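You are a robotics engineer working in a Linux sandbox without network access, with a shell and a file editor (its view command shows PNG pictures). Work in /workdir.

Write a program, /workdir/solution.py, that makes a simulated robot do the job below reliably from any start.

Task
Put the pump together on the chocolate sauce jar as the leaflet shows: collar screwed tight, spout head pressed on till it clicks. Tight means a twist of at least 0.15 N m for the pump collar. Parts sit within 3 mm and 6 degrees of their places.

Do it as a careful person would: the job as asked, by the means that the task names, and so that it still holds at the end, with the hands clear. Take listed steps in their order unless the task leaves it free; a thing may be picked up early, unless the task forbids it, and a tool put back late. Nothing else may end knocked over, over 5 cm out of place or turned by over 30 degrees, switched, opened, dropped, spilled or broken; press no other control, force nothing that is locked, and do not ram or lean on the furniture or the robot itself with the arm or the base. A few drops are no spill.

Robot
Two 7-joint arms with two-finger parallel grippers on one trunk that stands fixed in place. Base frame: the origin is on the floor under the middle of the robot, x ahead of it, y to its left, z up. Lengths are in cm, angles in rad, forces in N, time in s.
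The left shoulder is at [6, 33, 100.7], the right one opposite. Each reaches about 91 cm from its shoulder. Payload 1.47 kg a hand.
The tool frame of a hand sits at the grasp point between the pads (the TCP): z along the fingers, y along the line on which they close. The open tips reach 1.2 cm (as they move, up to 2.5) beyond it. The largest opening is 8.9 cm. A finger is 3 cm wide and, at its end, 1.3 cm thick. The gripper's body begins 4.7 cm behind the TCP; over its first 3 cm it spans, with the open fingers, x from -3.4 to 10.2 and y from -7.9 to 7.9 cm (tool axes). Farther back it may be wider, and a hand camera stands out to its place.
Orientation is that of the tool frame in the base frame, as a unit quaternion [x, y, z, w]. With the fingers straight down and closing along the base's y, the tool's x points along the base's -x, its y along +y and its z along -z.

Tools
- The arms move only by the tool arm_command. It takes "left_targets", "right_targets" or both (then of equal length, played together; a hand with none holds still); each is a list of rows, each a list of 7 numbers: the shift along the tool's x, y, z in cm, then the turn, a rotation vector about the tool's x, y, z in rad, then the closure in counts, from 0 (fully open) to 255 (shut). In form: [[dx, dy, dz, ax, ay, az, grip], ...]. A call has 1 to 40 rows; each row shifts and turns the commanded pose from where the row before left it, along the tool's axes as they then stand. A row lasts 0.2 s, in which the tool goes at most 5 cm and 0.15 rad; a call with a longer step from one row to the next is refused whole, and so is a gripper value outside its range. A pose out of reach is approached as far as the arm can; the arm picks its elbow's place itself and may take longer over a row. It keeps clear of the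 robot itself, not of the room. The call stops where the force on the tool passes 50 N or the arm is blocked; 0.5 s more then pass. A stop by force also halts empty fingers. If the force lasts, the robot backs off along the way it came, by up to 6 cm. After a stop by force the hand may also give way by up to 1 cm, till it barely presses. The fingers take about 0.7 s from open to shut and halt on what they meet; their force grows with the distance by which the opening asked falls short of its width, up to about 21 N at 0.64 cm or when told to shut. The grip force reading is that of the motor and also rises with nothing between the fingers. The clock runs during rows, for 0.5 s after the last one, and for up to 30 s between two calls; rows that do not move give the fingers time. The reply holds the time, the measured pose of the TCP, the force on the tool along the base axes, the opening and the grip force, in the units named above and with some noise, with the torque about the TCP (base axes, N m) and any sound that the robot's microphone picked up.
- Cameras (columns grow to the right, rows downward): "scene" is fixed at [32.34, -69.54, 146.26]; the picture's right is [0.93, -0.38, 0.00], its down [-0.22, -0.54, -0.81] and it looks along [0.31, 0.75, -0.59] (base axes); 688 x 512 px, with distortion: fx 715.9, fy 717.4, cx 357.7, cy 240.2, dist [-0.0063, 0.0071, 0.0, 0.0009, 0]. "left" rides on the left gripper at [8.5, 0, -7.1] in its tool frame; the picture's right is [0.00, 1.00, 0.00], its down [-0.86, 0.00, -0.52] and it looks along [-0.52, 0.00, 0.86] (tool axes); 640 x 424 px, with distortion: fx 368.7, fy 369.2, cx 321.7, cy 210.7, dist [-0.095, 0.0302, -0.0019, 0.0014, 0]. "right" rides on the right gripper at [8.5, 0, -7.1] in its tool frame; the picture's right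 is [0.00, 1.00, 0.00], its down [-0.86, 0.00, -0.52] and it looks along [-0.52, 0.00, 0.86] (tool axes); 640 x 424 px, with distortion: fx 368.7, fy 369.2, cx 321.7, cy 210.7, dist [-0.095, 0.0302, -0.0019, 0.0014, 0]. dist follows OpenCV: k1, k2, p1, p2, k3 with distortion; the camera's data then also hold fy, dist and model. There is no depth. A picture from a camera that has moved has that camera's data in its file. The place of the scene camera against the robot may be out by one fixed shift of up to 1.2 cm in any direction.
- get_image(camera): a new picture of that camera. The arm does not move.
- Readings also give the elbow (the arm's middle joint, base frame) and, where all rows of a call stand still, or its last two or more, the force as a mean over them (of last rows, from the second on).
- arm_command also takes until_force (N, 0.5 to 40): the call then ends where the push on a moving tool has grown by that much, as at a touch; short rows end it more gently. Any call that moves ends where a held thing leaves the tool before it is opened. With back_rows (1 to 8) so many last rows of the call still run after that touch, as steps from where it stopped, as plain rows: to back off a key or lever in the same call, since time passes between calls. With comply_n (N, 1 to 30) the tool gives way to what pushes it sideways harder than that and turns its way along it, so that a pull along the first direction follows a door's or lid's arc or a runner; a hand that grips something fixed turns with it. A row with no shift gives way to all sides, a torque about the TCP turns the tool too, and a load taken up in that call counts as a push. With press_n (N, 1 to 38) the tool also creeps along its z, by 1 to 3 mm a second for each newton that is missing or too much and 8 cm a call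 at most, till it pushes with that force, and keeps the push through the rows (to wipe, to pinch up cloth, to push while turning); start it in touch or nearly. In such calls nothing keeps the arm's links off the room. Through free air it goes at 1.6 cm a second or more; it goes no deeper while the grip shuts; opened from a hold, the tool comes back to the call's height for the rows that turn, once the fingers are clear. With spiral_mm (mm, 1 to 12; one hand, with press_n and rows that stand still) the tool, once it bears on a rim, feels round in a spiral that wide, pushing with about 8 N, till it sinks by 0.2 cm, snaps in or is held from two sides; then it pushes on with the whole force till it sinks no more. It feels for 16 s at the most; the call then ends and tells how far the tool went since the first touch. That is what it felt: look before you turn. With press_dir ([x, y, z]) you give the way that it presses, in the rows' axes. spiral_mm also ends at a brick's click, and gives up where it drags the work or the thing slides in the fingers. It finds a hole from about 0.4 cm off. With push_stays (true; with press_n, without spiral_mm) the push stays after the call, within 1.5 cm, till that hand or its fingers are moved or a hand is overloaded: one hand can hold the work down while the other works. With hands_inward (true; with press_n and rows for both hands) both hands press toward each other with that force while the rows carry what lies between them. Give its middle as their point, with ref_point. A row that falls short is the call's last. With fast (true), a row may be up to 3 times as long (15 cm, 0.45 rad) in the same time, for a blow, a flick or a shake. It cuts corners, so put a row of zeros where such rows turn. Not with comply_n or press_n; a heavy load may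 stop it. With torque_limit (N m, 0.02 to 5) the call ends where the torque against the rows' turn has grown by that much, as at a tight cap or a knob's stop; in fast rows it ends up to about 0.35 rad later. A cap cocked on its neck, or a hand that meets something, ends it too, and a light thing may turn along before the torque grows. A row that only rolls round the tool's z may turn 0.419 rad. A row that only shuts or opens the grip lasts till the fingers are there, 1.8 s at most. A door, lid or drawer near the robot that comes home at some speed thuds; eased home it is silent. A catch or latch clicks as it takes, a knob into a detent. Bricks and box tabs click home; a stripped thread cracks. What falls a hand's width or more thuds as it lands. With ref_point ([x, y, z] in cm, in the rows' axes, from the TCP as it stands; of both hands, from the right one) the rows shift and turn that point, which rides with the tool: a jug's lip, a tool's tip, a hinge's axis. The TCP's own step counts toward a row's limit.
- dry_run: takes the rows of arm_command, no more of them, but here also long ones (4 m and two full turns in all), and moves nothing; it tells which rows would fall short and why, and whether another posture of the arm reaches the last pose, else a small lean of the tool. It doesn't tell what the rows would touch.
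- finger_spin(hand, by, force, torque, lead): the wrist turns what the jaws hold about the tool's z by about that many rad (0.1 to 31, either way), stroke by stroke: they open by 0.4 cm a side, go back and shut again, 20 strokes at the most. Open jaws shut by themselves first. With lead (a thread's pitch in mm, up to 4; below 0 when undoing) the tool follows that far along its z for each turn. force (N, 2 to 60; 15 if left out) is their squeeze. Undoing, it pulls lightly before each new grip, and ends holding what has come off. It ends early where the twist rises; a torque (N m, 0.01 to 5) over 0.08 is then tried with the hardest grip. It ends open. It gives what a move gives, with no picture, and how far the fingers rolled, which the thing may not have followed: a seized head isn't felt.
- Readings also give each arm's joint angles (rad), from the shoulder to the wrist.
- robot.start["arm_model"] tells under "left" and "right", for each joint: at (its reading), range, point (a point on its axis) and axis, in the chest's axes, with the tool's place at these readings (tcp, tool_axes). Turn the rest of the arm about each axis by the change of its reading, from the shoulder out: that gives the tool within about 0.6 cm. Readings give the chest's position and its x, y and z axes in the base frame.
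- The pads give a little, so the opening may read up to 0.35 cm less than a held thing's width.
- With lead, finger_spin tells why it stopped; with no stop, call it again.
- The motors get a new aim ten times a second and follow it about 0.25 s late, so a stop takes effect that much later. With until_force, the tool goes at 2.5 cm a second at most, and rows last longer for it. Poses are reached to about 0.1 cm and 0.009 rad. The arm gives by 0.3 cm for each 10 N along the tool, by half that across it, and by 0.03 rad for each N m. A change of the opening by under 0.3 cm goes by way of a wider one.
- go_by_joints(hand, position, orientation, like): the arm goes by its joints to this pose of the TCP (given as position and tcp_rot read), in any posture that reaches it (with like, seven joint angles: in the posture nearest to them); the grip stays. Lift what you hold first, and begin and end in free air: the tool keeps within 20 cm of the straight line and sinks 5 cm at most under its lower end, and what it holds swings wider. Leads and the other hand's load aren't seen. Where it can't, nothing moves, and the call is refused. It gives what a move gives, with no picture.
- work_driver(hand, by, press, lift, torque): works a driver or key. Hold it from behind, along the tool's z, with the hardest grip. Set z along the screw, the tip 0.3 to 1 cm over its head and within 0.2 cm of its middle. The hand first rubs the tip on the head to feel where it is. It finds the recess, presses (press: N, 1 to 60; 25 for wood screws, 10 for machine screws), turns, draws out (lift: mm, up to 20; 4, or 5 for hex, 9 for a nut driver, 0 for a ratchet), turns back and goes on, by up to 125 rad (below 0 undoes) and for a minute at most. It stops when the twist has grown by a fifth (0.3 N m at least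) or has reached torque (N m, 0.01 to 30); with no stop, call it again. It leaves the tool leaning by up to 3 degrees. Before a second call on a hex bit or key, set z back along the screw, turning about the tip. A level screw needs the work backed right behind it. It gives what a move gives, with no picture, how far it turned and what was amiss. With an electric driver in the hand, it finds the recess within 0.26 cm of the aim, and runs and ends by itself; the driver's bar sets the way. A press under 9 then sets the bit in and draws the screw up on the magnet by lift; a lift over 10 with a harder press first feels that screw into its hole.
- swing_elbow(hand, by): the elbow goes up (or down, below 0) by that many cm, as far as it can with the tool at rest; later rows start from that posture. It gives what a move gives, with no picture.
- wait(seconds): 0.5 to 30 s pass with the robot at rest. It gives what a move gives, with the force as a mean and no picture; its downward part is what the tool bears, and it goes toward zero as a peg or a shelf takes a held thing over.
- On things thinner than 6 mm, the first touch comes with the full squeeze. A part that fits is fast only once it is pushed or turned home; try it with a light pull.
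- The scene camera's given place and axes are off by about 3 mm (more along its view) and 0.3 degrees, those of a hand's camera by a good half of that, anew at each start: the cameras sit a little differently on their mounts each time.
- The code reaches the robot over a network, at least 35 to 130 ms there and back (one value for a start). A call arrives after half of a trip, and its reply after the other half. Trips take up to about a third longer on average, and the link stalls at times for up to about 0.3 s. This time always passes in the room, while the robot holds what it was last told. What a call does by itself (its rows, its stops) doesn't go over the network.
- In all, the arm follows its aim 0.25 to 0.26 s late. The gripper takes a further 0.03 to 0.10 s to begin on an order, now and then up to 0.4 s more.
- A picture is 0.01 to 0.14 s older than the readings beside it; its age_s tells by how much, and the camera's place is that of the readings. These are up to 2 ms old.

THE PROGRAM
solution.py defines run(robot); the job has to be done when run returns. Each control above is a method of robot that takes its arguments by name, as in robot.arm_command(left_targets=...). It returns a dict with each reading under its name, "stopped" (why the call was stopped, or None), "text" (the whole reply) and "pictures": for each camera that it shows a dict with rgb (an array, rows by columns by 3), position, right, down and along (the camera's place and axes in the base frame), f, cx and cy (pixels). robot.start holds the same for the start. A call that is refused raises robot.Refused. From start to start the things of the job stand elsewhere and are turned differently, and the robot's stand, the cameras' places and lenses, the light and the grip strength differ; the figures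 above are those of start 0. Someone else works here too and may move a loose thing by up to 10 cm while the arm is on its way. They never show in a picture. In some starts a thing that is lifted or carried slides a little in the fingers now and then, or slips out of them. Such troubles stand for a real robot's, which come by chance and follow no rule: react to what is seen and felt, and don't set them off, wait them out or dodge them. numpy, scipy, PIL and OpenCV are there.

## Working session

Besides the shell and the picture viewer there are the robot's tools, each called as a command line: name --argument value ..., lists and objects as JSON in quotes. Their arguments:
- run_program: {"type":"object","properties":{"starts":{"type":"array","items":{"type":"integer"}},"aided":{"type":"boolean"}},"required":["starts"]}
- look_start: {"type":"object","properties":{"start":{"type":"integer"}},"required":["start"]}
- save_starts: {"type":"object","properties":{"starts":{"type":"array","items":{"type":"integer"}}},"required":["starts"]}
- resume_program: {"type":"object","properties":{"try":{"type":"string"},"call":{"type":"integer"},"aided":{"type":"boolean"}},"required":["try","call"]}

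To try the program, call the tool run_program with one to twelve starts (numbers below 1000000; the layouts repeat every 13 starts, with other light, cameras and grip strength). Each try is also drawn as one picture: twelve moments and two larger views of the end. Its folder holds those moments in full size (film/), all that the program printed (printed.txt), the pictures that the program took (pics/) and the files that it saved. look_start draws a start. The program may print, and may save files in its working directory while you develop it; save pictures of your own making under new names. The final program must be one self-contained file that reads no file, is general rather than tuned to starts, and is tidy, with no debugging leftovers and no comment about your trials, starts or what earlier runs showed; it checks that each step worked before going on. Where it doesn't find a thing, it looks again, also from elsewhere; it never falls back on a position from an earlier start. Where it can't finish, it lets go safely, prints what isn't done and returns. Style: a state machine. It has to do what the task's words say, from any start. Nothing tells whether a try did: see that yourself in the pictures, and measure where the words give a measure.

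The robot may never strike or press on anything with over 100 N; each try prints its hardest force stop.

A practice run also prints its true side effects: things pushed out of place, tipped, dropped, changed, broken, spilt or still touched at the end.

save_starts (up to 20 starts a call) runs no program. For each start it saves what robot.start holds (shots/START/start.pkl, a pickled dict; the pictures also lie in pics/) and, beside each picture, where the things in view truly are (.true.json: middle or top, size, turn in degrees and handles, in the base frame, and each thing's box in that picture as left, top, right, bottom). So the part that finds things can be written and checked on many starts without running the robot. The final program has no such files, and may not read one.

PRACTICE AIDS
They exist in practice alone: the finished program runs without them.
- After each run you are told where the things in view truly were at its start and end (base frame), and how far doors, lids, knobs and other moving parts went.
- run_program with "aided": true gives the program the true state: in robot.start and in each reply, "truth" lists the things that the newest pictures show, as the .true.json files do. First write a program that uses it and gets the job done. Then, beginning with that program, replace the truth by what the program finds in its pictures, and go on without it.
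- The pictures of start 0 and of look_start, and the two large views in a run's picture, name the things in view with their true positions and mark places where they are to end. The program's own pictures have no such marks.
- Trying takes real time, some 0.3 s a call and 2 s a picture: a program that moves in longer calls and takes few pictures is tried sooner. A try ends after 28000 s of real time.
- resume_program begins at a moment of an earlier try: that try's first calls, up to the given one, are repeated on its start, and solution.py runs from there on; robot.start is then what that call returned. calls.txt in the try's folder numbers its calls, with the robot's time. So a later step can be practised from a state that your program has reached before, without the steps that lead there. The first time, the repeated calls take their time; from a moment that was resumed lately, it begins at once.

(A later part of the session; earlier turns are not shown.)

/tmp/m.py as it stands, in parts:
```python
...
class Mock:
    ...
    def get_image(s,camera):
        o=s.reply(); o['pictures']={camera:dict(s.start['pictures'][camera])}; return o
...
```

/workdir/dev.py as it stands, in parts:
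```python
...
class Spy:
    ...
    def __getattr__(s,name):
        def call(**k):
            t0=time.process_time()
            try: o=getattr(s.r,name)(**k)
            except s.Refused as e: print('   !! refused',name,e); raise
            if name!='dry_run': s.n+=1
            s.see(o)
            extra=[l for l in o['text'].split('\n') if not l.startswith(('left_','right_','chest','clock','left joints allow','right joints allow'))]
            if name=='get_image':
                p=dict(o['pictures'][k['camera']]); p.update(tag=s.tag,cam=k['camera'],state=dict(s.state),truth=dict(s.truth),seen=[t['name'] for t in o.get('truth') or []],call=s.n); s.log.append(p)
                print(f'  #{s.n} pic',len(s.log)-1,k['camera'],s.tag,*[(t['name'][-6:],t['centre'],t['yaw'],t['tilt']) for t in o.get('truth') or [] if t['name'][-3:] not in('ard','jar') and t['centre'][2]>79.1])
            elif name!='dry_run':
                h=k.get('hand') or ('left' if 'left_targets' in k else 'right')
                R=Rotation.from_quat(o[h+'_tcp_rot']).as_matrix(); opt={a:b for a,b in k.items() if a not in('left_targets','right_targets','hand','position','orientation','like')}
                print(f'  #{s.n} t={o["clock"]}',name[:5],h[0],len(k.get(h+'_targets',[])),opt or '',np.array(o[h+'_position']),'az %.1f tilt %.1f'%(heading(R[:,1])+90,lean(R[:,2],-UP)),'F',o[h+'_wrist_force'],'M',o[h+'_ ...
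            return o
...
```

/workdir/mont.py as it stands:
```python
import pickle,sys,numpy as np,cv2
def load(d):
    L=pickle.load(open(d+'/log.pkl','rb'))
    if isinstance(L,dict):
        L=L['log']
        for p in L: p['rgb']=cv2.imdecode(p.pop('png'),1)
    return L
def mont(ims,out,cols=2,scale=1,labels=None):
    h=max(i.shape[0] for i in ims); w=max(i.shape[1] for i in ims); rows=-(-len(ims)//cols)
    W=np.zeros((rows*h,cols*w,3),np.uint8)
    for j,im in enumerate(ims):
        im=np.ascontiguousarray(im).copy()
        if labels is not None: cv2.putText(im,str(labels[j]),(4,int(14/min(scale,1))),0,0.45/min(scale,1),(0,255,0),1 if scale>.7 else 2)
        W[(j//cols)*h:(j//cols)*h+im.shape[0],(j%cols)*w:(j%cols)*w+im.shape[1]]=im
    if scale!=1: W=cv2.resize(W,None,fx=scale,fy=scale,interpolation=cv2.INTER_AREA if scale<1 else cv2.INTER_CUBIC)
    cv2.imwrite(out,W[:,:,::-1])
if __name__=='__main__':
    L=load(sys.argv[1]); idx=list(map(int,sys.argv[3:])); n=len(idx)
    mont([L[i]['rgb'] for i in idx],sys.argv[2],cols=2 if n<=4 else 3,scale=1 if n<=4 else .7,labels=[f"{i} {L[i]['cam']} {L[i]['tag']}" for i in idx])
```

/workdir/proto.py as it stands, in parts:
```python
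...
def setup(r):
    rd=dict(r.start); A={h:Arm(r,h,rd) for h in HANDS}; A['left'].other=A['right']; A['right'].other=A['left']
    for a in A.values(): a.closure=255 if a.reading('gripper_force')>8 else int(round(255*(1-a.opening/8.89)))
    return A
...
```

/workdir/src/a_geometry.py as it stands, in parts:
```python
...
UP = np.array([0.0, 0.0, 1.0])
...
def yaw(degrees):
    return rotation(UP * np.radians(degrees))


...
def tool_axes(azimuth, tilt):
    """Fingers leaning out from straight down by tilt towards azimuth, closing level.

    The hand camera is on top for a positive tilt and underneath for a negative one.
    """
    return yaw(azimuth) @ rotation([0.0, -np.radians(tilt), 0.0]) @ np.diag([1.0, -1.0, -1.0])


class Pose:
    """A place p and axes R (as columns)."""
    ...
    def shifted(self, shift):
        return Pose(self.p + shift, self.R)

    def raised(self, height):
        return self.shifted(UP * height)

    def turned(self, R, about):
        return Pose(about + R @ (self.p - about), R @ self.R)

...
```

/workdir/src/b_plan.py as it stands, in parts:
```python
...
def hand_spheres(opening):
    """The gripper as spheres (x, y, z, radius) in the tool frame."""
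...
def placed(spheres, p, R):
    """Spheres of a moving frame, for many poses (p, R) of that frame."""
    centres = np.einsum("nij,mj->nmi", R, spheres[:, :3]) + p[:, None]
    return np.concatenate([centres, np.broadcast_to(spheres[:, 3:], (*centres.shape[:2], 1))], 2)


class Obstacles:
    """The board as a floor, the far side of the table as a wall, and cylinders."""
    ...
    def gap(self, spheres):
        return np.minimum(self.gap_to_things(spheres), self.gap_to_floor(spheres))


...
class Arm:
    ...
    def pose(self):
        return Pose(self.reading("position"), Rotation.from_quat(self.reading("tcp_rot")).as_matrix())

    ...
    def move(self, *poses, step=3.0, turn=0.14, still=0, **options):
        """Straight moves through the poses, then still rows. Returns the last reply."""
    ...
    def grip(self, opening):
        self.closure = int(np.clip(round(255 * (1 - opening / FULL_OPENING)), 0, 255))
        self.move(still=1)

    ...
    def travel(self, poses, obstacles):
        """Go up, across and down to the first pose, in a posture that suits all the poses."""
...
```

View /workdir/v/a.png

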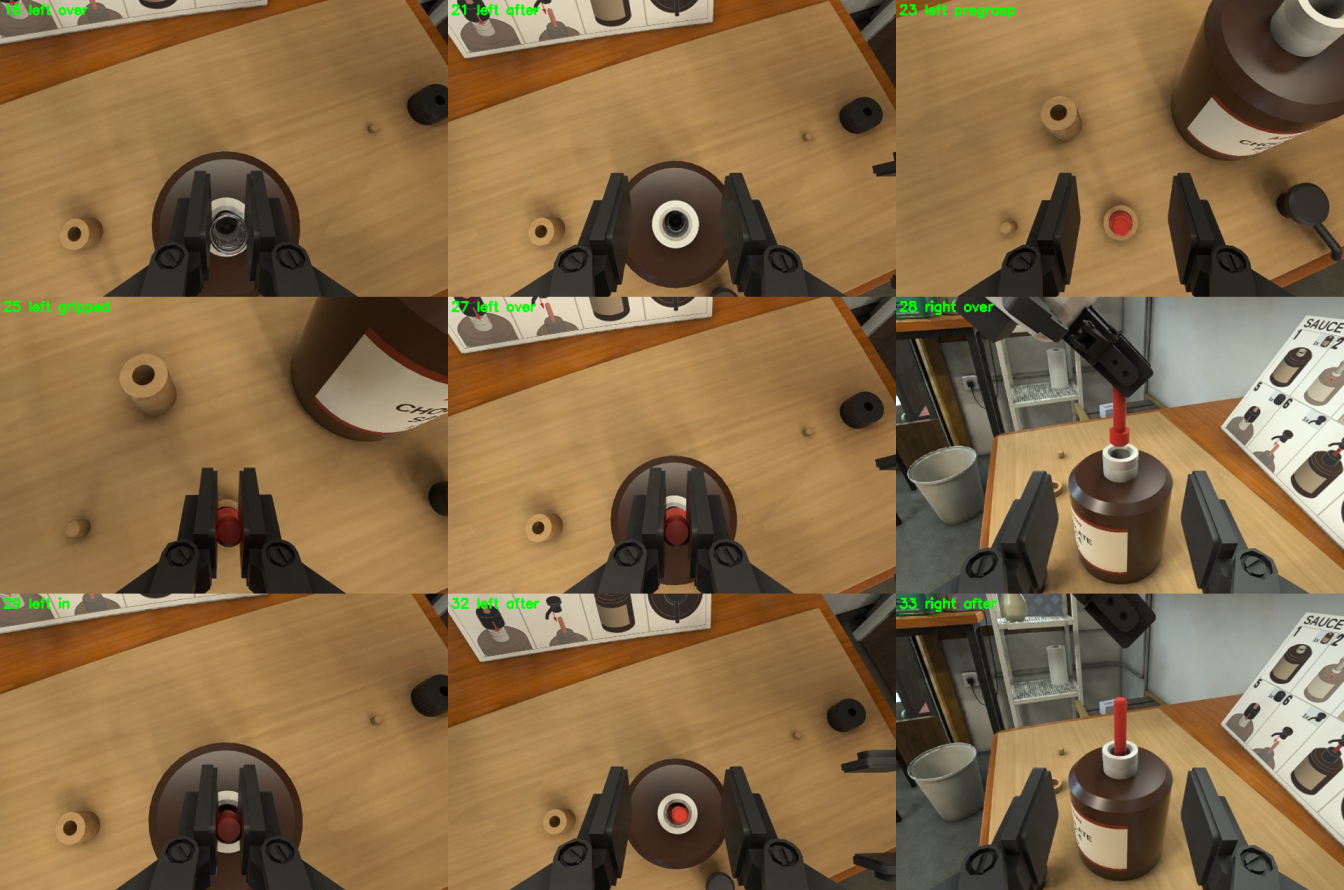

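```bash
cd /workdir && cat > p2.py <<'E'
def job(r):
    A=setup(r); L,R_=A['left'],A['right']
    J=np.array([69.5,6,88.7]); obs=Obstacles(Z,95,[(J-UP*13.9,J,5.6),(J,J+UP*6.6,1.)])
    def go(a,*poses): assert a.travel(list(poses),obs)
    def pic(c,tag): r.tag=tag; r.get_image(camera=c)
    def park(a): go(a,Pose([58,a.model.side*32,104],tool_axes(-10*a.model.side,30)))
    def watch(a):
        R=tool_axes(-70*a.model.side,90); go(a,Pose(J-17*R[:,2]+UP*3,R))
    park(L); park(R_); watch(L); a=R_
    R=tool_axes(15,52); g=Pose([73.6,-24.6,Z+3.0],R)
    a.grip(7.5); print(obs.gap(placed(hand_spheres(4.8),g.p[None],g.R[None])))
    go(a,g.raised(7),g); pic('right','pregrasp')
    a.move(g,step=1,until_force=8); pic('right','at grasp'); a.grip(0); pic('right','gripped')
    a.move(g.raised(8)); pic('right','lifted'); a.move(g.raised(24))
    R=tool_axes(70,52); g=Pose([69.45,5.85,95.3+3.0],R)
    a.move(g.raised(4),g.raised(1),still=2); pic('right','over'); pic('left','over')
    a.move(g.raised(-3.5),step=.3,until_force=3); pic('right','in'); pic('left','in')
    a.move(Pose([69.5,6,88],R),step=.3,until_force=4,still=3); pic('right','in'); pic('left','in')
E
cat src/a_geometry.py src/b_plan.py dev.py proto.py p2.py > solution.py
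```

```text
(no output)
```

resume_program --try "011_start0" --call 114 --aided true

```text
start 0: the program ran to its end; ended at 169 s after 36 calls; force stops 0; side effects: pump collar is still touched; picture: runs/012_start0/film.png
truly, at the start (base frame, cm): pump barrel middle [67.7, -9.6, 76.3], turned 143.0 degrees; pump spring middle [55.9, 9.7, 76.8], turned -17.0 degrees; pump plunger middle [62.5, 20.0, 79.0], turned -90.0 degrees; pump collar middle [73.6, -24.6, 76.2], turned -16.0 degrees; spout head middle [56.0, 3.3, 76.3], turned -75.0 degrees; chocolate sauce jar middle [69.5, 6.0, 81.7], turned -90.0 degrees; sauce pump board middle [73.5, 6.0, 76.1], turned -90.0 degrees
truly, at the end (base frame, cm): pump plunger middle [69.4, 5.8, 91.0], turned -90.0 degrees; pump collar middle [69.5, 5.9, 89.7], turned 39.0 degrees; spout head middle [56.0, 3.3, 76.3], turned -75.0 degrees; chocolate sauce jar middle [69.5, 5.9, 81.7], turned -90.0 degrees; sauce pump board middle [73.5, 6.0, 76.1], turned -90.0 degrees; sauce pump leaflet middle [110.4, 8.0, 87.3], turned -101.0 degrees
 0.8, -0.2] M [-0.02, -0.05, -0.01] w 4.78 20.5
  #24 pic 2 right gripped ('barrel', [69.5, 5.9, 83.7], 119.0, 0) ('spring', [69.5, 5.9, 84.7], -12.0, 0) ('lunger', [69.4, 5.8, 91.0], -90.0, 0)
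  #25 t=155.7 arm_c r 3  [ 73.74 -24.52  85.8 ] az 15.0 tilt 52.0 F [0.4, 0.8, 0.5] M [-0.02, 0.03, 0.02] w 4.78 20.7
  #26 pic 3 right lifted ('barrel', [69.5, 5.9, 83.7], 119.0, 0) ('spring', [69.5, 5.9, 84.7], -12.0, 0) ('lunger', [69.4, 5.8, 91.0], -90.0, 0) ('collar', [73.7, -24.5, 84.3], -16.0, 0)
  #27 t=157.8 arm_c r 6  [ 73.65 -24.63 101.89] az 15.1 tilt 52.0 F [-0.2, 0.6, -0.8] M [-0.01, 0.03, 0.01] w 4.78 20.9
  #28 t=161.1 arm_c r 14  [69.6   5.92 99.24] az 69.9 tilt 52.2 F [-0.4, 0.5, -0.4] M [-0.02, 0.0, 0.05] w 4.78 20.7
  #29 pic 4 right over ('barrel', [69.5, 5.9, 83.7], 119.0, 0) ('spring', [69.5, 5.9, 84.7], -12.0, 0) ('lunger', [69.4, 5.8, 91.0], -90.0, 0) ('collar', [69.6, 5.9, 97.7], 39.0, 0) ('eaflet', [110.4, 8.0, 87.3], -101.0, 0)
  #30 pic 5 left over ('barrel', [69.5, 5.9, 83.7], 119.0, 0) ('spring', [69.5, 5.9, 84.7], -12.0, 0) ('lunger', [69.4, 5.8, 91.0], -90.0, 0) ('collar', [69.5, 5.9, 97.7], 39.0, 0) ('eaflet', [110.4, 8.0, 87.3], -101.0, 0)
  #31 t=164.9 arm_c r 15 {'until_force': 3} [69.5   5.78 94.77] az 69.9 tilt 52.2 F [-0.4, 0.8, -0.7] M [0.02, 0.01, 0.02] w 4.78 20.0
  #32 pic 6 right in ('barrel', [69.5, 5.9, 83.7], 119.0, 0) ('spring', [69.5, 5.9, 84.7], -12.0, 0) ('lunger', [69.4, 5.8, 91.0], -90.0, 0) ('collar', [69.5, 5.7, 93.3], 39.0, 0) ('eaflet', [110.4, 8.0, 87.3], -101.0, 0)
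  #33 pic 7 left in ('barrel', [69.5, 5.9, 83.7], 119.0, 0) ('spring', [69.5, 5.9, 84.7], -12.0, 0) ('lunger', [69.4, 5.8, 91.0], -90.0, 0) ('collar', [69.5, 5.7, 93.3], 39.0, 0) ('eaflet', [110.4, 8.0, 87.3], -101.0, 0)
  #34 t=168.5 arm_c r 26 {'until_force': 4} [69.51  5.98 91.25] az 69.8 tilt 52.3 F [2.7, 3.1, 0.6] M [0.05, -0.03, 0.0] w 4.78 20.9 stopped in row 14 (right hand): the force on the tool changed by as much as was asked; the commanded pose now lies on the row's line, as far along as the tool got
  #35 pic 8 right in ('barrel', [69.5, 5.9, 83.6], 120.0, 0) ('spring', [69.5, 5.8, 84.7], -12.0, 0) ('lunger', [69.4, 5.8, 91.0], -90.0, 0) ('collar', [69.5, 5.9, 89.7], 39.0, 0) ('eaflet', [110.4, 8.0, 87.3], -101.0, 0)
  #36 pic 9 left in ('barrel', [69.5, 5.9, 83.6], 120.0, 0) ('spring', [69.5, 5.8, 84.7], -12.0, 0) ('lunger', [69.4, 5.8, 91.0], -90.0, 0) ('collar', [69.5, 5.9, 89.7], 39.0, 0) ('eaflet', [110.4, 8.0, 87.3], -101.0, 0)
```

```bash
cd /workdir && python3 mont.py runs/012_start0 v/a.png 0 2 4 5 6 7 8 9; cat > p2.py <<'E'
def job(r):
    A=setup(r); L,a=A['left'],A['right']
    def pic(c,tag): r.tag=tag; r.get_image(camera=c)
    def tr():
        o=r.r.get_image(camera='left'); print('      ',*[(t['name'][-6:],t['centre'],t['yaw'],t['tilt']) for t in o['truth'] if t['name'][-3:] in('lar','jar','ger')])
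    p=a.pose; a.move(p.shifted([.05,.05,0]),still=4)
    a.move(a.aim.raised(-1.5),step=.1,until_force=5); a.move(still=4); tr()
    for k in range(2):
        for i in range(5):
            a.move(a.aim.turned(yaw(-16),a.aim.p),turn=.07,still=3,torque_limit=.2); tr()
        a.grip(6.5); tr(); pic('left','')
        a.move(a.aim.turned(yaw(80),a.aim.p)); a.grip(0)
E
cat src/a_geometry.py src/b_plan.py dev.py proto.py p2.py > solution.py; tail -1 runs/012_start0/calls.txt
```

```text
150 168.6 s get_image
```

View /workdir/v/a.png

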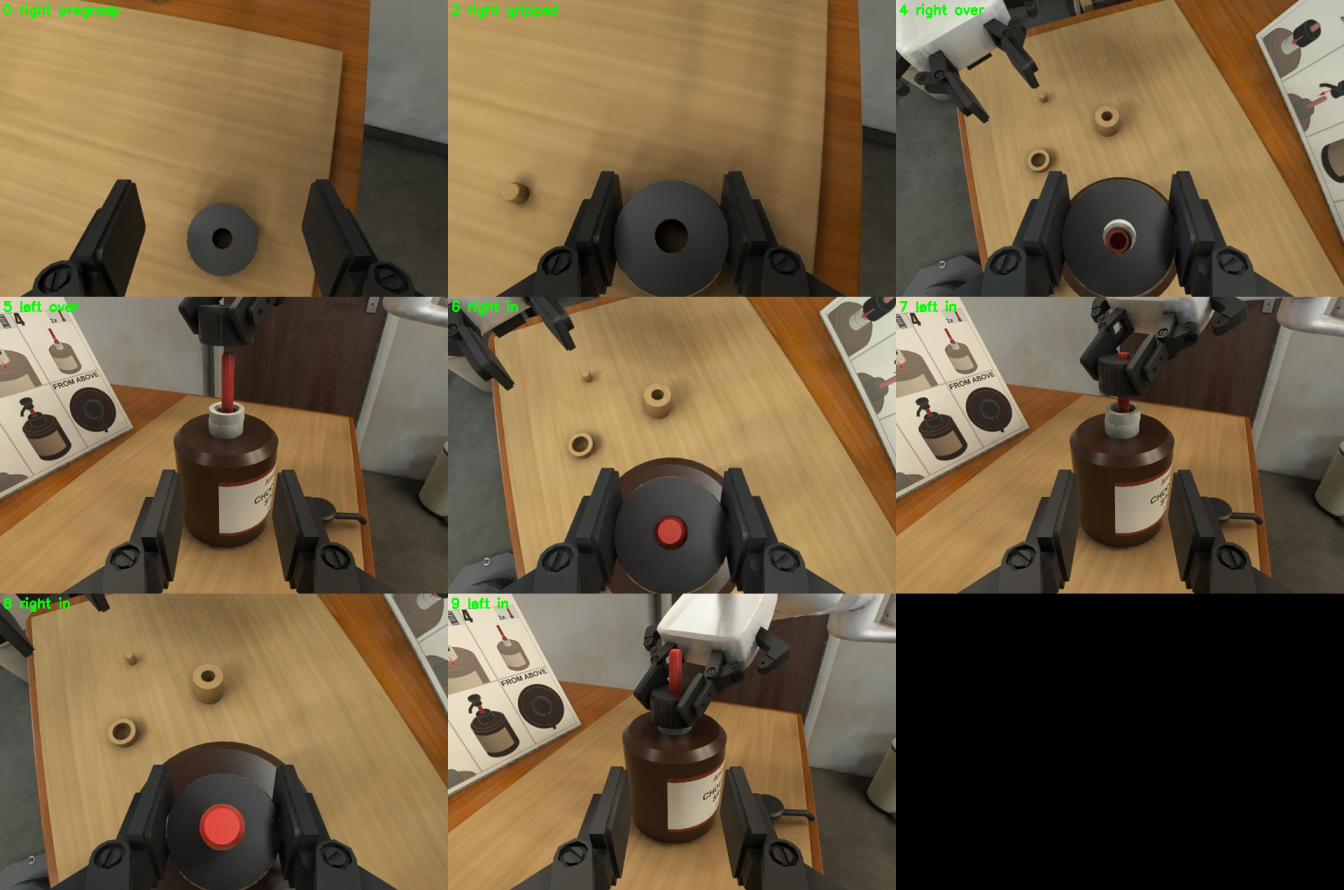

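resume_program --try "012_start0" --call 150 --aided true

```text
start 0: the program ran to its end; ended at 205 s after 34 calls; force stops 0; side effects: pump collar is still touched; picture: runs/013_start0/film.png
truly, at the start (base frame, cm): pump barrel middle [67.7, -9.6, 76.3], turned 143.0 degrees; pump spring middle [55.9, 9.7, 76.8], turned -17.0 degrees; pump plunger middle [62.5, 20.0, 79.0], turned -90.0 degrees; pump collar middle [73.6, -24.6, 76.2], turned -16.0 degrees; spout head middle [56.0, 3.3, 76.3], turned -75.0 degrees; chocolate sauce jar middle [69.5, 6.0, 81.7], turned -90.0 degrees; sauce pump board middle [73.5, 6.0, 76.1], turned -90.0 degrees
truly, at the end (base frame, cm): pump plunger middle [69.5, 5.9, 90.9], turned -92.0 degrees; pump collar middle [69.5, 6.0, 89.6], turned -120.0 degrees; spout head middle [56.0, 3.3, 76.3], turned -75.0 degrees; chocolate sauce jar middle [69.5, 6.0, 81.7], turned -91.0 degrees; sauce pump board middle [73.5, 6.0, 76.1], turned -90.0 degrees; sauce pump leaflet middle [110.4, 8.0, 87.3], turned -101.0 degrees
69.5, 5.9, 90.9], -91.0, 0) ('collar', [69.5, 5.9, 89.7], -40.0, 0) ('ce jar', [69.5, 5.9, 81.7], -91.0, 0)
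  #10 pic 0 left  ('barrel', [69.5, 5.9, 83.6], 118.0, 0) ('lunger', [69.5, 5.9, 90.9], -91.0, 0) ('collar', [69.5, 5.9, 89.7], -40.0, 0) ('eaflet', [110.4, 8.0, 87.3], -101.0, 0)
  #11 t=186.9 arm_c r 10  [69.53  5.88 91.3 ] az 70.0 tilt 52.1 F [-0.2, -0.3, 0.5] M [0.01, 0.01, -0.03] w 6.49 0.0
  #12 t=188.6 arm_c r 1  [69.52  5.88 91.27] az 70.0 tilt 52.1 F [1.1, 0.4, 0.0] M [0.02, 0.03, -0.03] w 4.71 21.0
  #13 t=190.6 arm_c r 7 {'torque_limit': 0.2} [69.52  5.9  91.25] az 54.4 tilt 52.1 F [-0.1, -0.7, 0.4] M [0.0, 0.01, -0.02] w 4.71 20.8
       ('lunger', [69.5, 5.9, 90.9], -92.0, 0) ('collar', [69.5, 5.9, 89.7], -56.0, 0) ('ce jar', [69.5, 5.9, 81.7], -91.0, 0)
  #14 t=192.7 arm_c r 7 {'torque_limit': 0.2} [69.49  5.9  91.23] az 38.4 tilt 52.1 F [0.8, -1.8, 0.3] M [-0.01, -0.02, -0.01] w 4.71 21.1
       ('lunger', [69.5, 5.9, 90.9], -92.0, 0) ('collar', [69.5, 5.9, 89.7], -72.0, 0) ('ce jar', [69.5, 5.9, 81.7], -91.0, 0)
  #15 t=194.7 arm_c r 7 {'torque_limit': 0.2} [69.49  5.95 91.22] az 22.4 tilt 52.0 F [-1.4, -2.3, 0.2] M [0.02, 0.04, -0.01] w 4.71 21.0
       ('lunger', [69.5, 5.9, 90.9], -92.0, 0) ('collar', [69.5, 6.0, 89.6], -88.0, 0) ('ce jar', [69.5, 6.0, 81.7], -91.0, 0)
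  #16 t=196.8 arm_c r 7 {'torque_limit': 0.2} [69.51  5.96 91.21] az 6.1 tilt 51.9 F [0.0, 0.4, -0.5] M [-0.02, 0.07, 0.0] w 4.71 20.4
       ('lunger', [69.5, 5.9, 90.9], -92.0, 0) ('collar', [69.5, 6.0, 89.6], -104.0, 0) ('ce jar', [69.5, 6.0, 81.7], -91.0, 0)
  #17 t=199.1 arm_c r 7 {'torque_limit': 0.2} [69.51  5.96 91.2 ] az -9.9 tilt 51.8 F [-0.2, 0.1, -0.2] M [0.0, -0.02, -0.02] w 4.71 21.0
       ('lunger', [69.5, 5.9, 90.9], -92.0, 0) ('collar', [69.5, 6.0, 89.6], -120.0, 0) ('ce jar', [69.5, 6.0, 81.7], -91.0, 0)
  #18 t=200.2 arm_c r 1  [69.54  5.93 91.21] az -9.9 tilt 51.8 F [0.1, 0.1, 0.2] M [-0.03, -0.03, 0.0] w 6.53 0.1
       ('lunger', [69.5, 5.9, 90.9], -92.0, 0) ('collar', [69.5, 6.0, 89.6], -120.0, 0) ('ce jar', [69.5, 6.0, 81.7], -91.0, 0)
  #19 pic 1 left  ('barrel', [69.5, 6.0, 83.6], 118.0, 0) ('lunger', [69.5, 5.9, 90.9], -92.0, 0) ('collar', [69.5, 6.0, 89.6], -120.0, 0) ('eaflet', [110.4, 8.0, 87.3], -101.0, 0)
  #20 t=203.1 arm_c r 10  [69.56  5.9  91.21] az 69.9 tilt 52.0 F [-0.3, -0.3, 0.1] M [-0.01, 0.02, -0.03] w 6.53 0.0
  #21 t=204.6 arm_c r 1  [69.53  5.91 91.24] az 70.0 tilt 52.0 F [0.1, -0.2, 2.7] M [0.01, 0.04, -0.02] w 4.7 21.0
```

```bash
cd /workdir && cut -c1-260 runs/013_start0/printed.txt | sed 's/; the commanded pose.*//' | head -24
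```

```text
  #1 t=169.9 arm_c r 5  [69.51  5.9  91.27] az 70.1 tilt 52.0 F [1.5, -0.2, -1.1] M [-0.02, 0.05, -0.07] w 4.76 20.6
  #2 t=171.1 arm_c r 15 {'until_force': 5} [69.51  5.9  91.27] az 70.1 tilt 52.0 F [0.4, 0.3, 0.7] M [-0.02, 0.05, 0.0] w 4.76 20.8 stopped in row 3 (right hand): the force on the tool changed by as much as was asked
  #3 t=172.4 arm_c r 4  [69.52  5.9  91.27] az 70.1 tilt 52.0 F [0.1, 0.7, 0.2] M [-0.07, 0.06, -0.01] w 4.76 21.1
       ('lunger', [69.5, 5.9, 90.9], -91.0, 0) ('collar', [69.5, 5.9, 89.7], 40.0, 0) ('ce jar', [69.5, 5.9, 81.7], -91.0, 0)
  #4 t=174.5 arm_c r 7 {'torque_limit': 0.2} [69.51  5.9  91.26] az 53.9 tilt 52.1 F [1.2, -0.9, 0.6] M [-0.01, -0.01, -0.05] w 4.76 21.3
       ('lunger', [69.5, 5.9, 90.9], -91.0, 0) ('collar', [69.5, 5.9, 89.7], 24.0, 0) ('ce jar', [69.5, 5.9, 81.7], -91.0, 0)
  #5 t=176.6 arm_c r 7 {'torque_limit': 0.2} [69.52  5.9  91.24] az 38.0 tilt 52.2 F [1.3, -0.9, 0.2] M [-0.07, 0.0, 0.04] w 4.76 20.8
       ('lunger', [69.5, 5.9, 90.9], -91.0, 0) ('collar', [69.5, 5.9, 89.7], 8.0, 0) ('ce jar', [69.5, 5.9, 81.7], -91.0, 0)
  #6 t=178.7 arm_c r 7 {'torque_limit': 0.2} [69.52  5.9  91.23] az 22.0 tilt 52.2 F [1.1, -2.9, 0.6] M [0.0, 0.0, 0.03] w 4.76 21.1
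       ('lunger', [69.5, 5.9, 90.9], -91.0, 0) ('collar', [69.5, 5.9, 89.7], -8.0, 0) ('ce jar', [69.5, 5.9, 81.7], -91.0, 0)
  #7 t=180.7 arm_c r 7 {'torque_limit': 0.2} [69.51  5.89 91.22] az 6.2 tilt 52.2 F [1.5, 1.4, 0.5] M [0.0, 0.01, 0.02] w 4.76 20.8
       ('lunger', [69.5, 5.9, 90.9], -91.0, 0) ('collar', [69.5, 5.9, 89.7], -24.0, 0) ('ce jar', [69.5, 5.9, 81.7], -91.0, 0)
  #8 t=182.8 arm_c r 7 {'torque_limit': 0.2} [69.52  5.91 91.22] az -9.8 tilt 52.1 F [-0.5, -0.2, 0.8] M [0.03, -0.04, 0.0] w 4.76 20.7
       ('lunger', [69.5, 5.9, 90.9], -91.0, 0) ('collar', [69.5, 5.9, 89.7], -40.0, 0) ('ce jar', [69.5, 5.9, 81.7], -91.0, 0)
  #9 t=184.0 arm_c r 1  [69.52  5.9  91.22] az -9.8 tilt 52.1 F [-0.1, -0.7, -0.3] M [0.0, 0.0, 0.01] w 6.49 0.0
       ('lunger', [69.5, 5.9, 90.9], -91.0, 0) ('collar', [69.5, 5.9, 89.7], -40.0, 0) ('ce jar', [69.5, 5.9, 81.7], -91.0, 0)
  #10 pic 0 left  ('barrel', [69.5, 5.9, 83.6], 118.0, 0) ('lunger', [69.5, 5.9, 90.9], -91.0, 0) ('collar', [69.5, 5.9, 89.7], -40.0, 0) ('eaflet', [110.4, 8.0, 87.3], -101.0, 0)
  #11 t=186.9 arm_c r 10  [69.53  5.88 91.3 ] az 70.0 tilt 52.1 F [-0.2, -0.3, 0.5] M [0.01, 0.01, -0.03] w 6.49 0.0
  #12 t=188.6 arm_c r 1  [69.52  5.88 91.27] az 70.0 tilt 52.1 F [1.1, 0.4, 0.0] M [0.02, 0.03, -0.03] w 4.71 21.0
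  #13 t=190.6 arm_c r 7 {'torque_limit': 0.2} [69.52  5.9  91.25] az 54.4 tilt 52.1 F [-0.1, -0.7, 0.4] M [0.0, 0.01, -0.02] w 4.71 20.8
       ('lunger', [69.5, 5.9, 90.9], -92.0, 0) ('collar', [69.5, 5.9, 89.7], -56.0, 0) ('ce jar', [69.5, 5.9, 81.7], -91.0, 0)
  #14 t=192.7 arm_c r 7 {'torque_limit': 0.2} [69.49  5.9  91.23] az 38.4 tilt 52.1 F [0.8, -1.8, 0.3] M [-0.01, -0.02, -0.01] w 4.71 21.1
       ('lunger', [69.5, 5.9, 90.9], -92.0, 0) ('collar', [69.5, 5.9, 89.7], -72.0, 0) ('ce jar', [69.5, 5.9, 81.7], -91.0, 0)
  #15 t=194.7 arm_c r 7 {'torque_limit': 0.2} [69.49  5.95 91.22] az 22.4 tilt 52.0 F [-1.4, -2.3, 0.2] M [0.02, 0.04, -0.01] w 4.71 21.0
```

```bash
cd /workdir && cat > p2.py <<'E'
def job(r):
    A=setup(r); L,a=A['left'],A['right']
    def pic(c,tag): r.tag=tag; r.get_image(camera=c)
    def tr():
        o=r.r.get_image(camera='left'); print('      ',*[(t['name'][-6:],t['centre'],t['yaw'],t['tilt']) for t in o['truth'] if t['name'][-3:] in('lar','jar')])
    for k in range(12):
        o=a.move(a.aim.turned(yaw(-90),a.aim.p).raised(-.06),turn=.07,still=3,torque_limit=.12); tr()
        if o['stopped']: break
        a.grip(6.5); a.aim=a.pose
        a.move(a.aim.turned(yaw(90),a.aim.p)); a.grip(0)
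    a.move(still=5)
    for k in range(6):
        a.move(a.aim.turned(yaw(-2),a.aim.p),still=6); tr()
E
cat src/a_geometry.py src/b_plan.py dev.py proto.py p2.py > solution.py; tail -1 runs/013_start0/calls.txt
```

```text
184 204.6 s arm_command
```

resume_program --try "013_start0" --call 184 --aided true

```text
start 0: the program ran to its end; ended at 343 s after 65 calls; force stops 0; side effects: pump collar is still touched; picture: runs/014_start0/film.png
truly, at the start (base frame, cm): pump barrel middle [67.7, -9.6, 76.3], turned 143.0 degrees; pump spring middle [55.9, 9.7, 76.8], turned -17.0 degrees; pump plunger middle [62.5, 20.0, 79.0], turned -90.0 degrees; pump collar middle [73.6, -24.6, 76.2], turned -16.0 degrees; spout head middle [56.0, 3.3, 76.3], turned -75.0 degrees; chocolate sauce jar middle [69.5, 6.0, 81.7], turned -90.0 degrees; sauce pump board middle [73.5, 6.0, 76.1], turned -90.0 degrees
truly, at the end (base frame, cm): pump plunger middle [69.6, 6.0, 90.9], turned -104.0 degrees; pump collar middle [69.6, 6.0, 88.8], turned 20.0 degrees; spout head middle [56.0, 3.3, 76.3], turned -75.0 degrees; chocolate sauce jar middle [69.6, 6.0, 81.7], turned -103.0 degrees; sauce pump board middle [73.5, 6.0, 76.1], turned -90.0 degrees; sauce pump leaflet middle [110.4, 8.0, 87.3], turned -101.0 degrees
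02, -0.01, -0.02] w 6.5 0.1
  #35 t=311.5 arm_c r 12  [69.48  5.92 91.13] az 70.3 tilt 52.4 F [-0.4, 0.3, 0.0] M [0.0, 0.03, -0.01] w 6.5 0.1
  #36 t=313.1 arm_c r 1  [69.5   5.9  91.15] az 70.3 tilt 52.5 F [1.9, 0.1, 2.3] M [0.0, 0.0, 0.02] w 4.63 20.4
  #37 t=319.3 arm_c r 26 {'torque_limit': 0.12} [69.48  6.01 91.08] az -19.8 tilt 52.5 F [-0.4, -1.1, -0.4] M [0.02, 0.09, -0.01] w 4.63 20.7
       ('collar', [69.5, 6.0, 88.9], 56.0, 0) ('ce jar', [69.5, 6.0, 81.7], -93.0, 0)
  #38 t=320.4 arm_c r 1  [69.52  5.98 91.13] az -19.8 tilt 52.6 F [0.4, -0.7, -0.1] M [0.01, 0.0, -0.01] w 6.47 0.0
  #39 t=323.4 arm_c r 12  [69.54  5.93 91.33] az 70.2 tilt 52.7 F [0.7, 0.1, 0.2] M [-0.07, -0.03, -0.02] w 6.47 0.1
  #40 t=325.1 arm_c r 1  [69.53  5.92 91.26] az 70.3 tilt 52.6 F [0.8, -1.2, 1.6] M [-0.04, 0.01, 0.01] w 4.66 20.7
  #41 t=327.2 arm_c r 26 {'torque_limit': 0.12} [69.49  5.88 91.23] az 46.0 tilt 52.7 F [-0.4, -0.4, 0.5] M [-0.1, 0.02, -0.1] w 4.66 20.7 stopped in row 8 (right hand): the torque grew by the amount asked; the commanded pose is now the measured one
       ('collar', [69.5, 6.0, 88.8], 32.0, 0) ('ce jar', [69.5, 6.0, 81.7], -92.0, 0)
  #42 t=329.0 arm_c r 5  [69.5   5.89 91.23] az 46.1 tilt 52.8 F [-1.6, -1.1, 0.0] M [-0.21, -0.25, 0.1] w 4.66 20.7
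  #43 t=331.8 arm_c r 7  [69.48  5.93 91.22] az 44.2 tilt 52.7 F [-1.4, 0.8, -0.1] M [0.0, -0.07, 0.01] w 4.66 20.8
       ('collar', [69.5, 6.0, 88.8], 30.0, 0) ('ce jar', [69.5, 6.0, 81.7], -93.0, 0)
  #44 t=333.8 arm_c r 7  [69.56  5.96 91.22] az 42.1 tilt 52.8 F [0.3, 1.1, -0.2] M [0.01, -0.07, 0.02] w 4.66 20.5
       ('collar', [69.6, 6.0, 88.8], 28.0, 0) ('ce jar', [69.6, 6.0, 81.7], -95.0, 0)
  #45 t=336.7 arm_c r 7  [69.57  5.9  91.22] az 40.1 tilt 52.9 F [-0.7, 0.0, 0.1] M [-0.1, -0.05, 0.05] w 4.66 20.8
       ('collar', [69.6, 6.0, 88.8], 26.0, 0) ('ce jar', [69.6, 6.0, 81.7], -97.0, 0)
  #46 t=338.7 arm_c r 7  [69.55  5.93 91.23] az 38.1 tilt 52.7 F [-3.3, 0.0, -1.7] M [-0.01, 0.01, 0.03] w 4.66 20.5
       ('collar', [69.6, 6.0, 88.8], 24.0, 0) ('ce jar', [69.6, 6.0, 81.8], -99.0, 0)
  #47 t=341.0 arm_c r 7  [69.55  5.93 91.23] az 35.9 tilt 52.7 F [0.6, -1.2, -0.8] M [0.14, 0.05, 0.06] w 4.66 21.0
       ('collar', [69.6, 6.0, 88.8], 22.0, 0) ('ce jar', [69.6, 6.0, 81.7], -101.0, 0)
  #48 t=343.1 arm_c r 7  [69.54  5.93 91.24] az 34.0 tilt 52.6 F [-1.3, 0.5, -0.6] M [-0.19, 0.1, -0.07] w 4.66 21.0
       ('collar', [69.6, 6.0, 88.8], 20.0, 0) ('ce jar', [69.6, 6.0, 81.7], -103.0, 0)
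```

```bash
cd /workdir && cut -c1-260 runs/014_start0/printed.txt | sed 's/; the commanded pose.*//' | grep -v -E "r 1  |r 12  " | head -24
```

```text
  #1 t=210.4 arm_c r 26 {'torque_limit': 0.12} [69.57  5.96 91.07] az -19.9 tilt 51.8 F [-1.7, -1.7, -1.1] M [0.02, -0.02, -0.03] w 4.68 20.9
       ('collar', [69.6, 6.0, 89.5], 150.0, 0) ('ce jar', [69.6, 6.0, 81.7], -91.0, 0)
  #5 t=222.0 arm_c r 26 {'torque_limit': 0.12} [69.51  5.95 91.17] az -19.7 tilt 51.9 F [-1.2, 3.3, 0.1] M [0.04, -0.08, 0.02] w 4.68 21.2
       ('collar', [69.6, 6.0, 89.5], 60.0, 0) ('ce jar', [69.5, 6.0, 81.7], -91.0, 0)
  #9 t=233.7 arm_c r 26 {'torque_limit': 0.12} [69.6   5.95 91.17] az -20.0 tilt 52.0 F [0.8, 3.2, -0.2] M [0.0, -0.05, 0.01] w 4.67 21.0
       ('collar', [69.6, 5.9, 89.4], -32.0, 0) ('ce jar', [69.6, 5.9, 81.7], -91.0, 0)
  #13 t=245.4 arm_c r 26 {'torque_limit': 0.12} [69.57  5.95 91.18] az -19.5 tilt 51.9 F [0.6, 0.4, 0.2] M [0.0, -0.03, -0.05] w 4.66 21.1
       ('collar', [69.6, 5.9, 89.3], -122.0, 0) ('ce jar', [69.6, 5.9, 81.7], -91.0, 0)
  #17 t=257.6 arm_c r 26 {'torque_limit': 0.12} [69.53  5.91 91.12] az -19.7 tilt 52.0 F [0.5, 2.1, 0.9] M [0.03, -0.05, -0.02] w 4.64 20.2
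       ('collar', [69.6, 5.9, 89.2], 148.0, 0) ('ce jar', [69.6, 5.9, 81.7], -92.0, 0)
  #21 t=270.1 arm_c r 26 {'torque_limit': 0.12} [69.56  5.87 91.17] az -19.4 tilt 52.2 F [-0.2, 0.1, -0.4] M [0.02, -0.04, -0.04] w 4.64 20.7
       ('collar', [69.6, 5.9, 89.2], 58.0, 0) ('ce jar', [69.6, 5.9, 81.7], -92.0, 0)
  #25 t=282.8 arm_c r 26 {'torque_limit': 0.12} [69.55  5.9  91.16] az -19.9 tilt 52.3 F [0.5, -2.9, 0.0] M [0.28, -0.16, -0.02] w 4.62 20.8
       ('collar', [69.5, 5.9, 89.1], -33.0, 0) ('ce jar', [69.5, 5.9, 81.8], -92.0, 0)
  #29 t=294.8 arm_c r 26 {'torque_limit': 0.12} [69.56  5.89 91.14] az -19.5 tilt 52.4 F [-1.0, -2.2, -0.2] M [-0.02, -0.01, 0.06] w 4.63 20.7
       ('collar', [69.5, 5.9, 89.0], -123.0, 0) ('ce jar', [69.5, 5.9, 81.7], -92.0, 0)
  #33 t=306.7 arm_c r 26 {'torque_limit': 0.12} [69.53  5.95 91.18] az -19.7 tilt 52.5 F [-1.5, 0.1, -0.8] M [0.0, 0.02, -0.02] w 4.63 20.8
       ('collar', [69.5, 6.0, 88.9], 147.0, 0) ('ce jar', [69.5, 6.0, 81.7], -93.0, 0)
  #37 t=319.3 arm_c r 26 {'torque_limit': 0.12} [69.48  6.01 91.08] az -19.8 tilt 52.5 F [-0.4, -1.1, -0.4] M [0.02, 0.09, -0.01] w 4.63 20.7
       ('collar', [69.5, 6.0, 88.9], 56.0, 0) ('ce jar', [69.5, 6.0, 81.7], -93.0, 0)
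  #41 t=327.2 arm_c r 26 {'torque_limit': 0.12} [69.49  5.88 91.23] az 46.0 tilt 52.7 F [-0.4, -0.4, 0.5] M [-0.1, 0.02, -0.1] w 4.66 20.7 stopped in row 8 (right hand): the torque grew by the amount asked
       ('collar', [69.5, 6.0, 88.8], 32.0, 0) ('ce jar', [69.5, 6.0, 81.7], -92.0, 0)
  #42 t=329.0 arm_c r 5  [69.5   5.89 91.23] az 46.1 tilt 52.8 F [-1.6, -1.1, 0.0] M [-0.21, -0.25, 0.1] w 4.66 20.7
  #43 t=331.8 arm_c r 7  [69.48  5.93 91.22] az 44.2 tilt 52.7 F [-1.4, 0.8, -0.1] M [0.0, -0.07, 0.01] w 4.66 20.8
```

```bash
cd /workdir && cat > p2.py <<'E'
def job(r):
    A=setup(r); L,a=A['left'],A['right']
    def tr():
        o=r.r.get_image(camera='left'); print('      ',*[(t['name'][-6:],t['centre'],t['yaw'],t['tilt']) for t in o['truth'] if t['name'][-3:] in('lar','jar')])
    a.grip(6.5); a.move(Pose([69.53,5.95,90.2],tool_axes(70,52)),still=2); a.move(still=5); a.grip(0); a.move(still=5)
    d=(a.pose.R.T@-UP).tolist()
    a.move(still=10,press_n=18,press_dir=d,push_stays=True); r.wait(seconds=1); tr()
    for k in range(11):
        a.move(a.aim.turned(yaw(-8 if k<2 else -3),a.aim.p),turn=.05,still=4,press_n=18,press_dir=d,push_stays=True); tr()
E
cat src/a_geometry.py src/b_plan.py dev.py proto.py p2.py > solution.py; sed -n '228,236p' runs/014_start0/calls.txt
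```

```text
228 311.5 s arm_command
229 313.1 s arm_command
230 319.3 s arm_command
231 319.4 s get_image
232 320.4 s arm_command
233 323.4 s arm_command
234 325.1 s arm_command
235 327.2 s arm_command
236 327.3 s get_image
```

resume_program --try "014_start0" --call 233 --aided true

```text
start 0: the program ran to its end; ended at 355 s after 30 calls; force stops 0; side effects: pump jar is still touched; pump collar is still touched; picture: runs/015_start0/film.png
truly, at the start (base frame, cm): pump barrel middle [67.7, -9.6, 76.3], turned 143.0 degrees; pump spring middle [55.9, 9.7, 76.8], turned -17.0 degrees; pump plunger middle [62.5, 20.0, 79.0], turned -90.0 degrees; pump collar middle [73.6, -24.6, 76.2], turned -16.0 degrees; spout head middle [56.0, 3.3, 76.3], turned -75.0 degrees; chocolate sauce jar middle [69.5, 6.0, 81.7], turned -90.0 degrees; sauce pump board middle [73.5, 6.0, 76.1], turned -90.0 degrees
truly, at the end (base frame, cm): pump plunger middle [69.5, 6.5, 90.9], turned -110.0 degrees; pump collar middle [69.5, 6.5, 88.8], turned 14.0 degrees; spout head middle [56.0, 3.3, 76.3], turned -75.0 degrees; chocolate sauce jar middle [69.5, 6.5, 81.7], turned -108.0 degrees; sauce pump board middle [73.5, 6.0, 76.1], turned -90.0 degrees; sauce pump leaflet middle [110.4, 8.0, 87.3], turned -101.0 degrees
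press_n': 18, 'press_dir': [-0.7850709987845927, 0.004057359215337175, 0.6193924964863229], 'push_stays': True} [69.35  6.25 89.92] az 48.6 tilt 53.2 F [-1.3, -2.3, 18.3] M [0.19, 0.03, 0.13] w 4.62 20.2
       ('collar', [69.4, 6.3, 88.8], 34.0, 0) ('ce jar', [69.4, 6.3, 81.7], -97.0, 0)
  #12 t=343.8 arm_c r 6 {'press_n': 18, 'press_dir': [-0.7850709987845927, 0.004057359215337175, 0.6193924964863229], 'push_stays': True} [69.32  6.26 89.92] az 45.4 tilt 53.3 F [-2.6, -2.0, 17.7] M [0.14, -0.04, 0.1] w 4.62 20.3
       ('collar', [69.4, 6.3, 88.8], 31.0, 0) ('ce jar', [69.4, 6.3, 81.7], -98.0, 0)
  #13 t=345.6 arm_c r 6 {'press_n': 18, 'press_dir': [-0.7850709987845927, 0.004057359215337175, 0.6193924964863229], 'push_stays': True} [69.31  6.26 89.92] az 42.7 tilt 53.4 F [-1.7, -2.4, 17.9] M [0.21, 0.12, 0.19] w 4.62 20.4
       ('collar', [69.4, 6.3, 88.8], 28.0, 0) ('ce jar', [69.4, 6.3, 81.7], -98.0, 0)
  #14 t=347.5 arm_c r 6 {'press_n': 18, 'press_dir': [-0.7850709987845927, 0.004057359215337175, 0.6193924964863229], 'push_stays': True} [69.3   6.3  89.92] az 40.0 tilt 53.4 F [-2.7, -1.0, 17.9] M [0.23, 0.09, 0.32] w 4.62 20.6
       ('collar', [69.4, 6.4, 88.8], 26.0, 0) ('ce jar', [69.4, 6.4, 81.7], -99.0, 0)
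  #15 t=349.4 arm_c r 6 {'press_n': 18, 'press_dir': [-0.7850709987845927, 0.004057359215337175, 0.6193924964863229], 'push_stays': True} [69.33  6.38 89.88] az 36.9 tilt 53.5 F [-1.9, -0.8, 17.9] M [0.4, 0.02, 0.48] w 4.62 20.7
       ('collar', [69.4, 6.5, 88.8], 22.0, 0) ('ce jar', [69.4, 6.5, 81.7], -101.0, 0)
  #16 t=351.3 arm_c r 6 {'press_n': 18, 'press_dir': [-0.7850709987845927, 0.004057359215337175, 0.6193924964863229], 'push_stays': True} [69.35  6.42 89.89] az 33.9 tilt 53.3 F [-3.3, 1.2, 18.2] M [0.04, 0.19, 0.15] w 4.62 20.8
       ('collar', [69.4, 6.5, 88.8], 20.0, 0) ('ce jar', [69.4, 6.5, 81.7], -103.0, 0)
  #17 t=353.1 arm_c r 6 {'press_n': 18, 'press_dir': [-0.7850709987845927, 0.004057359215337175, 0.6193924964863229], 'push_stays': True} [69.37  6.39 89.89] az 31.2 tilt 53.5 F [-0.9, 0.2, 18.3] M [0.12, 0.1, 0.38] w 4.62 21.1
       ('collar', [69.5, 6.5, 88.8], 17.0, 0) ('ce jar', [69.5, 6.5, 81.7], -106.0, 0)
  #18 t=355.0 arm_c r 6 {'press_n': 18, 'press_dir': [-0.7850709987845927, 0.004057359215337175, 0.6193924964863229], 'push_stays': True} [69.4   6.42 89.88] az 28.2 tilt 53.5 F [0.5, 1.9, 19.0] M [0.11, 0.07, 0.43] w 4.62 20.3
       ('collar', [69.5, 6.5, 88.8], 14.0, 0) ('ce jar', [69.5, 6.5, 81.7], -108.0, 0)
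```

```bash
cd /workdir && cut -c1-400 runs/015_start0/printed.txt | sed -E "s/\{'press_n[^}]*\}//" | head -20
```

```text
  #1 t=323.8 arm_c r 1  [69.53  5.86 91.23] az 70.3 tilt 52.5 F [0.3, 0.2, -1.1] M [0.01, -0.01, -0.05] w 6.5 0.1
  #2 t=325.0 arm_c r 3  [69.33  5.96 89.99] az 70.2 tilt 51.8 F [0.3, -0.4, 0.5] M [0.0, 0.0, 0.02] w 6.5 0.2
  #3 t=326.5 arm_c r 5  [69.34  5.95 90.  ] az 70.2 tilt 51.8 F [0.3, 0.5, -0.6] M [-0.01, -0.03, -0.02] w 6.5 0.0
  #4 t=328.3 arm_c r 1  [69.45  5.89 90.05] az 70.1 tilt 51.7 F [1.1, -2.9, 2.0] M [-0.04, 0.01, 0.0] w 4.62 20.4
  #5 t=329.9 arm_c r 5  [69.45  5.89 90.05] az 70.1 tilt 51.7 F [-0.3, -1.5, 1.8] M [0.0, 0.02, 0.04] w 4.62 20.9
  #6 t=332.4 arm_c r 10  [69.44  5.92 89.97] az 70.2 tilt 52.8 F [-0.6, -3.4, 15.6] M [0.17, -0.03, 0.06] w 4.62 20.1
  #7 t=334.0 wait r 0 {'seconds': 1} [69.45  5.93 89.95] az 70.0 tilt 52.7 F [-0.6, -1.3, 15.3] M [0.1, 0.11, -0.02] w 4.62 20.8
       ('collar', [69.5, 6.0, 88.9], 56.0, 0) ('ce jar', [69.5, 6.0, 81.7], -92.0, 0)
  #8 t=336.1 arm_c r 7  [69.44  5.96 89.92] az 62.1 tilt 53.1 F [-4.0, -5.6, 17.3] M [0.25, 0.17, -0.04] w 4.62 20.9
       ('collar', [69.5, 6.0, 88.9], 48.0, 0) ('ce jar', [69.5, 6.0, 81.7], -92.0, 0)
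  #9 t=338.1 arm_c r 7  [69.37  6.15 89.91] az 54.6 tilt 53.2 F [-1.0, -2.9, 18.1] M [0.37, 0.15, 0.03] w 4.62 20.9
       ('collar', [69.4, 6.2, 88.9], 40.0, 0) ('ce jar', [69.4, 6.2, 81.7], -96.0, 0)
  #10 t=340.0 arm_c r 6  [69.37  6.2  89.91] az 51.4 tilt 53.1 F [-4.6, -4.9, 18.3] M [0.19, 0.07, -0.06] w 4.62 20.9
       ('collar', [69.4, 6.3, 88.8], 37.0, 0) ('ce jar', [69.4, 6.3, 81.7], -96.0, 0)
  #11 t=341.9 arm_c r 6  [69.35  6.25 89.92] az 48.6 tilt 53.2 F [-1.3, -2.3, 18.3] M [0.19, 0.03, 0.13] w 4.62 20.2
       ('collar', [69.4, 6.3, 88.8], 34.0, 0) ('ce jar', [69.4, 6.3, 81.7], -97.0, 0)
  #12 t=343.8 arm_c r 6  [69.32  6.26 89.92] az 45.4 tilt 53.3 F [-2.6, -2.0, 17.7] M [0.14, -0.04, 0.1] w 4.62 20.3
       ('collar', [69.4, 6.3, 88.8], 31.0, 0) ('ce jar', [69.4, 6.3, 81.7], -98.0, 0)
  #13 t=345.6 arm_c r 6  [69.31  6.26 89.92] az 42.7 tilt 53.4 F [-1.7, -2.4, 17.9] M [0.21, 0.12, 0.19] w 4.62 20.4
       ('collar', [69.4, 6.3, 88.8], 28.0, 0) ('ce jar', [69.4, 6.3, 81.7], -98.0, 0)
```

```bash
cd /workdir && sed -i "s/'position','orientation','like')/'position','orientation','like','press_dir','push_stays')/" dev.py && cat > p2.py <<'E'
def job(r):
    A=setup(r); L,a=A['left'],A['right']
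    def tr():
        o=r.r.get_image(camera='left'); T={t['name'][-3:]:t for t in o['truth']}; print('      ',T['lar']['yaw']-T['jar']['yaw'],T['jar']['yaw'],T['jar']['centre'])
    a.grip(6.5); a.move(Pose([69.52,6.48,90.1],tool_axes(28,52)),still=2); a.move(still=5); a.grip(0); a.move(still=5)
    d=(a.pose.R.T@-UP).tolist(); g=a.aim
    a.move(g.raised(-.5),step=.1,still=4); tr()
    for k in range(10):
        a.move(a.aim.turned(yaw(1 if k<7 else 3),a.aim.p),turn=.05,still=4); tr()
E
cat src/a_geometry.py src/b_plan.py dev.py proto.py p2.py > solution.py; tail -1 runs/015_start0/calls.txt
```

```text
263 355.1 s get_image
```

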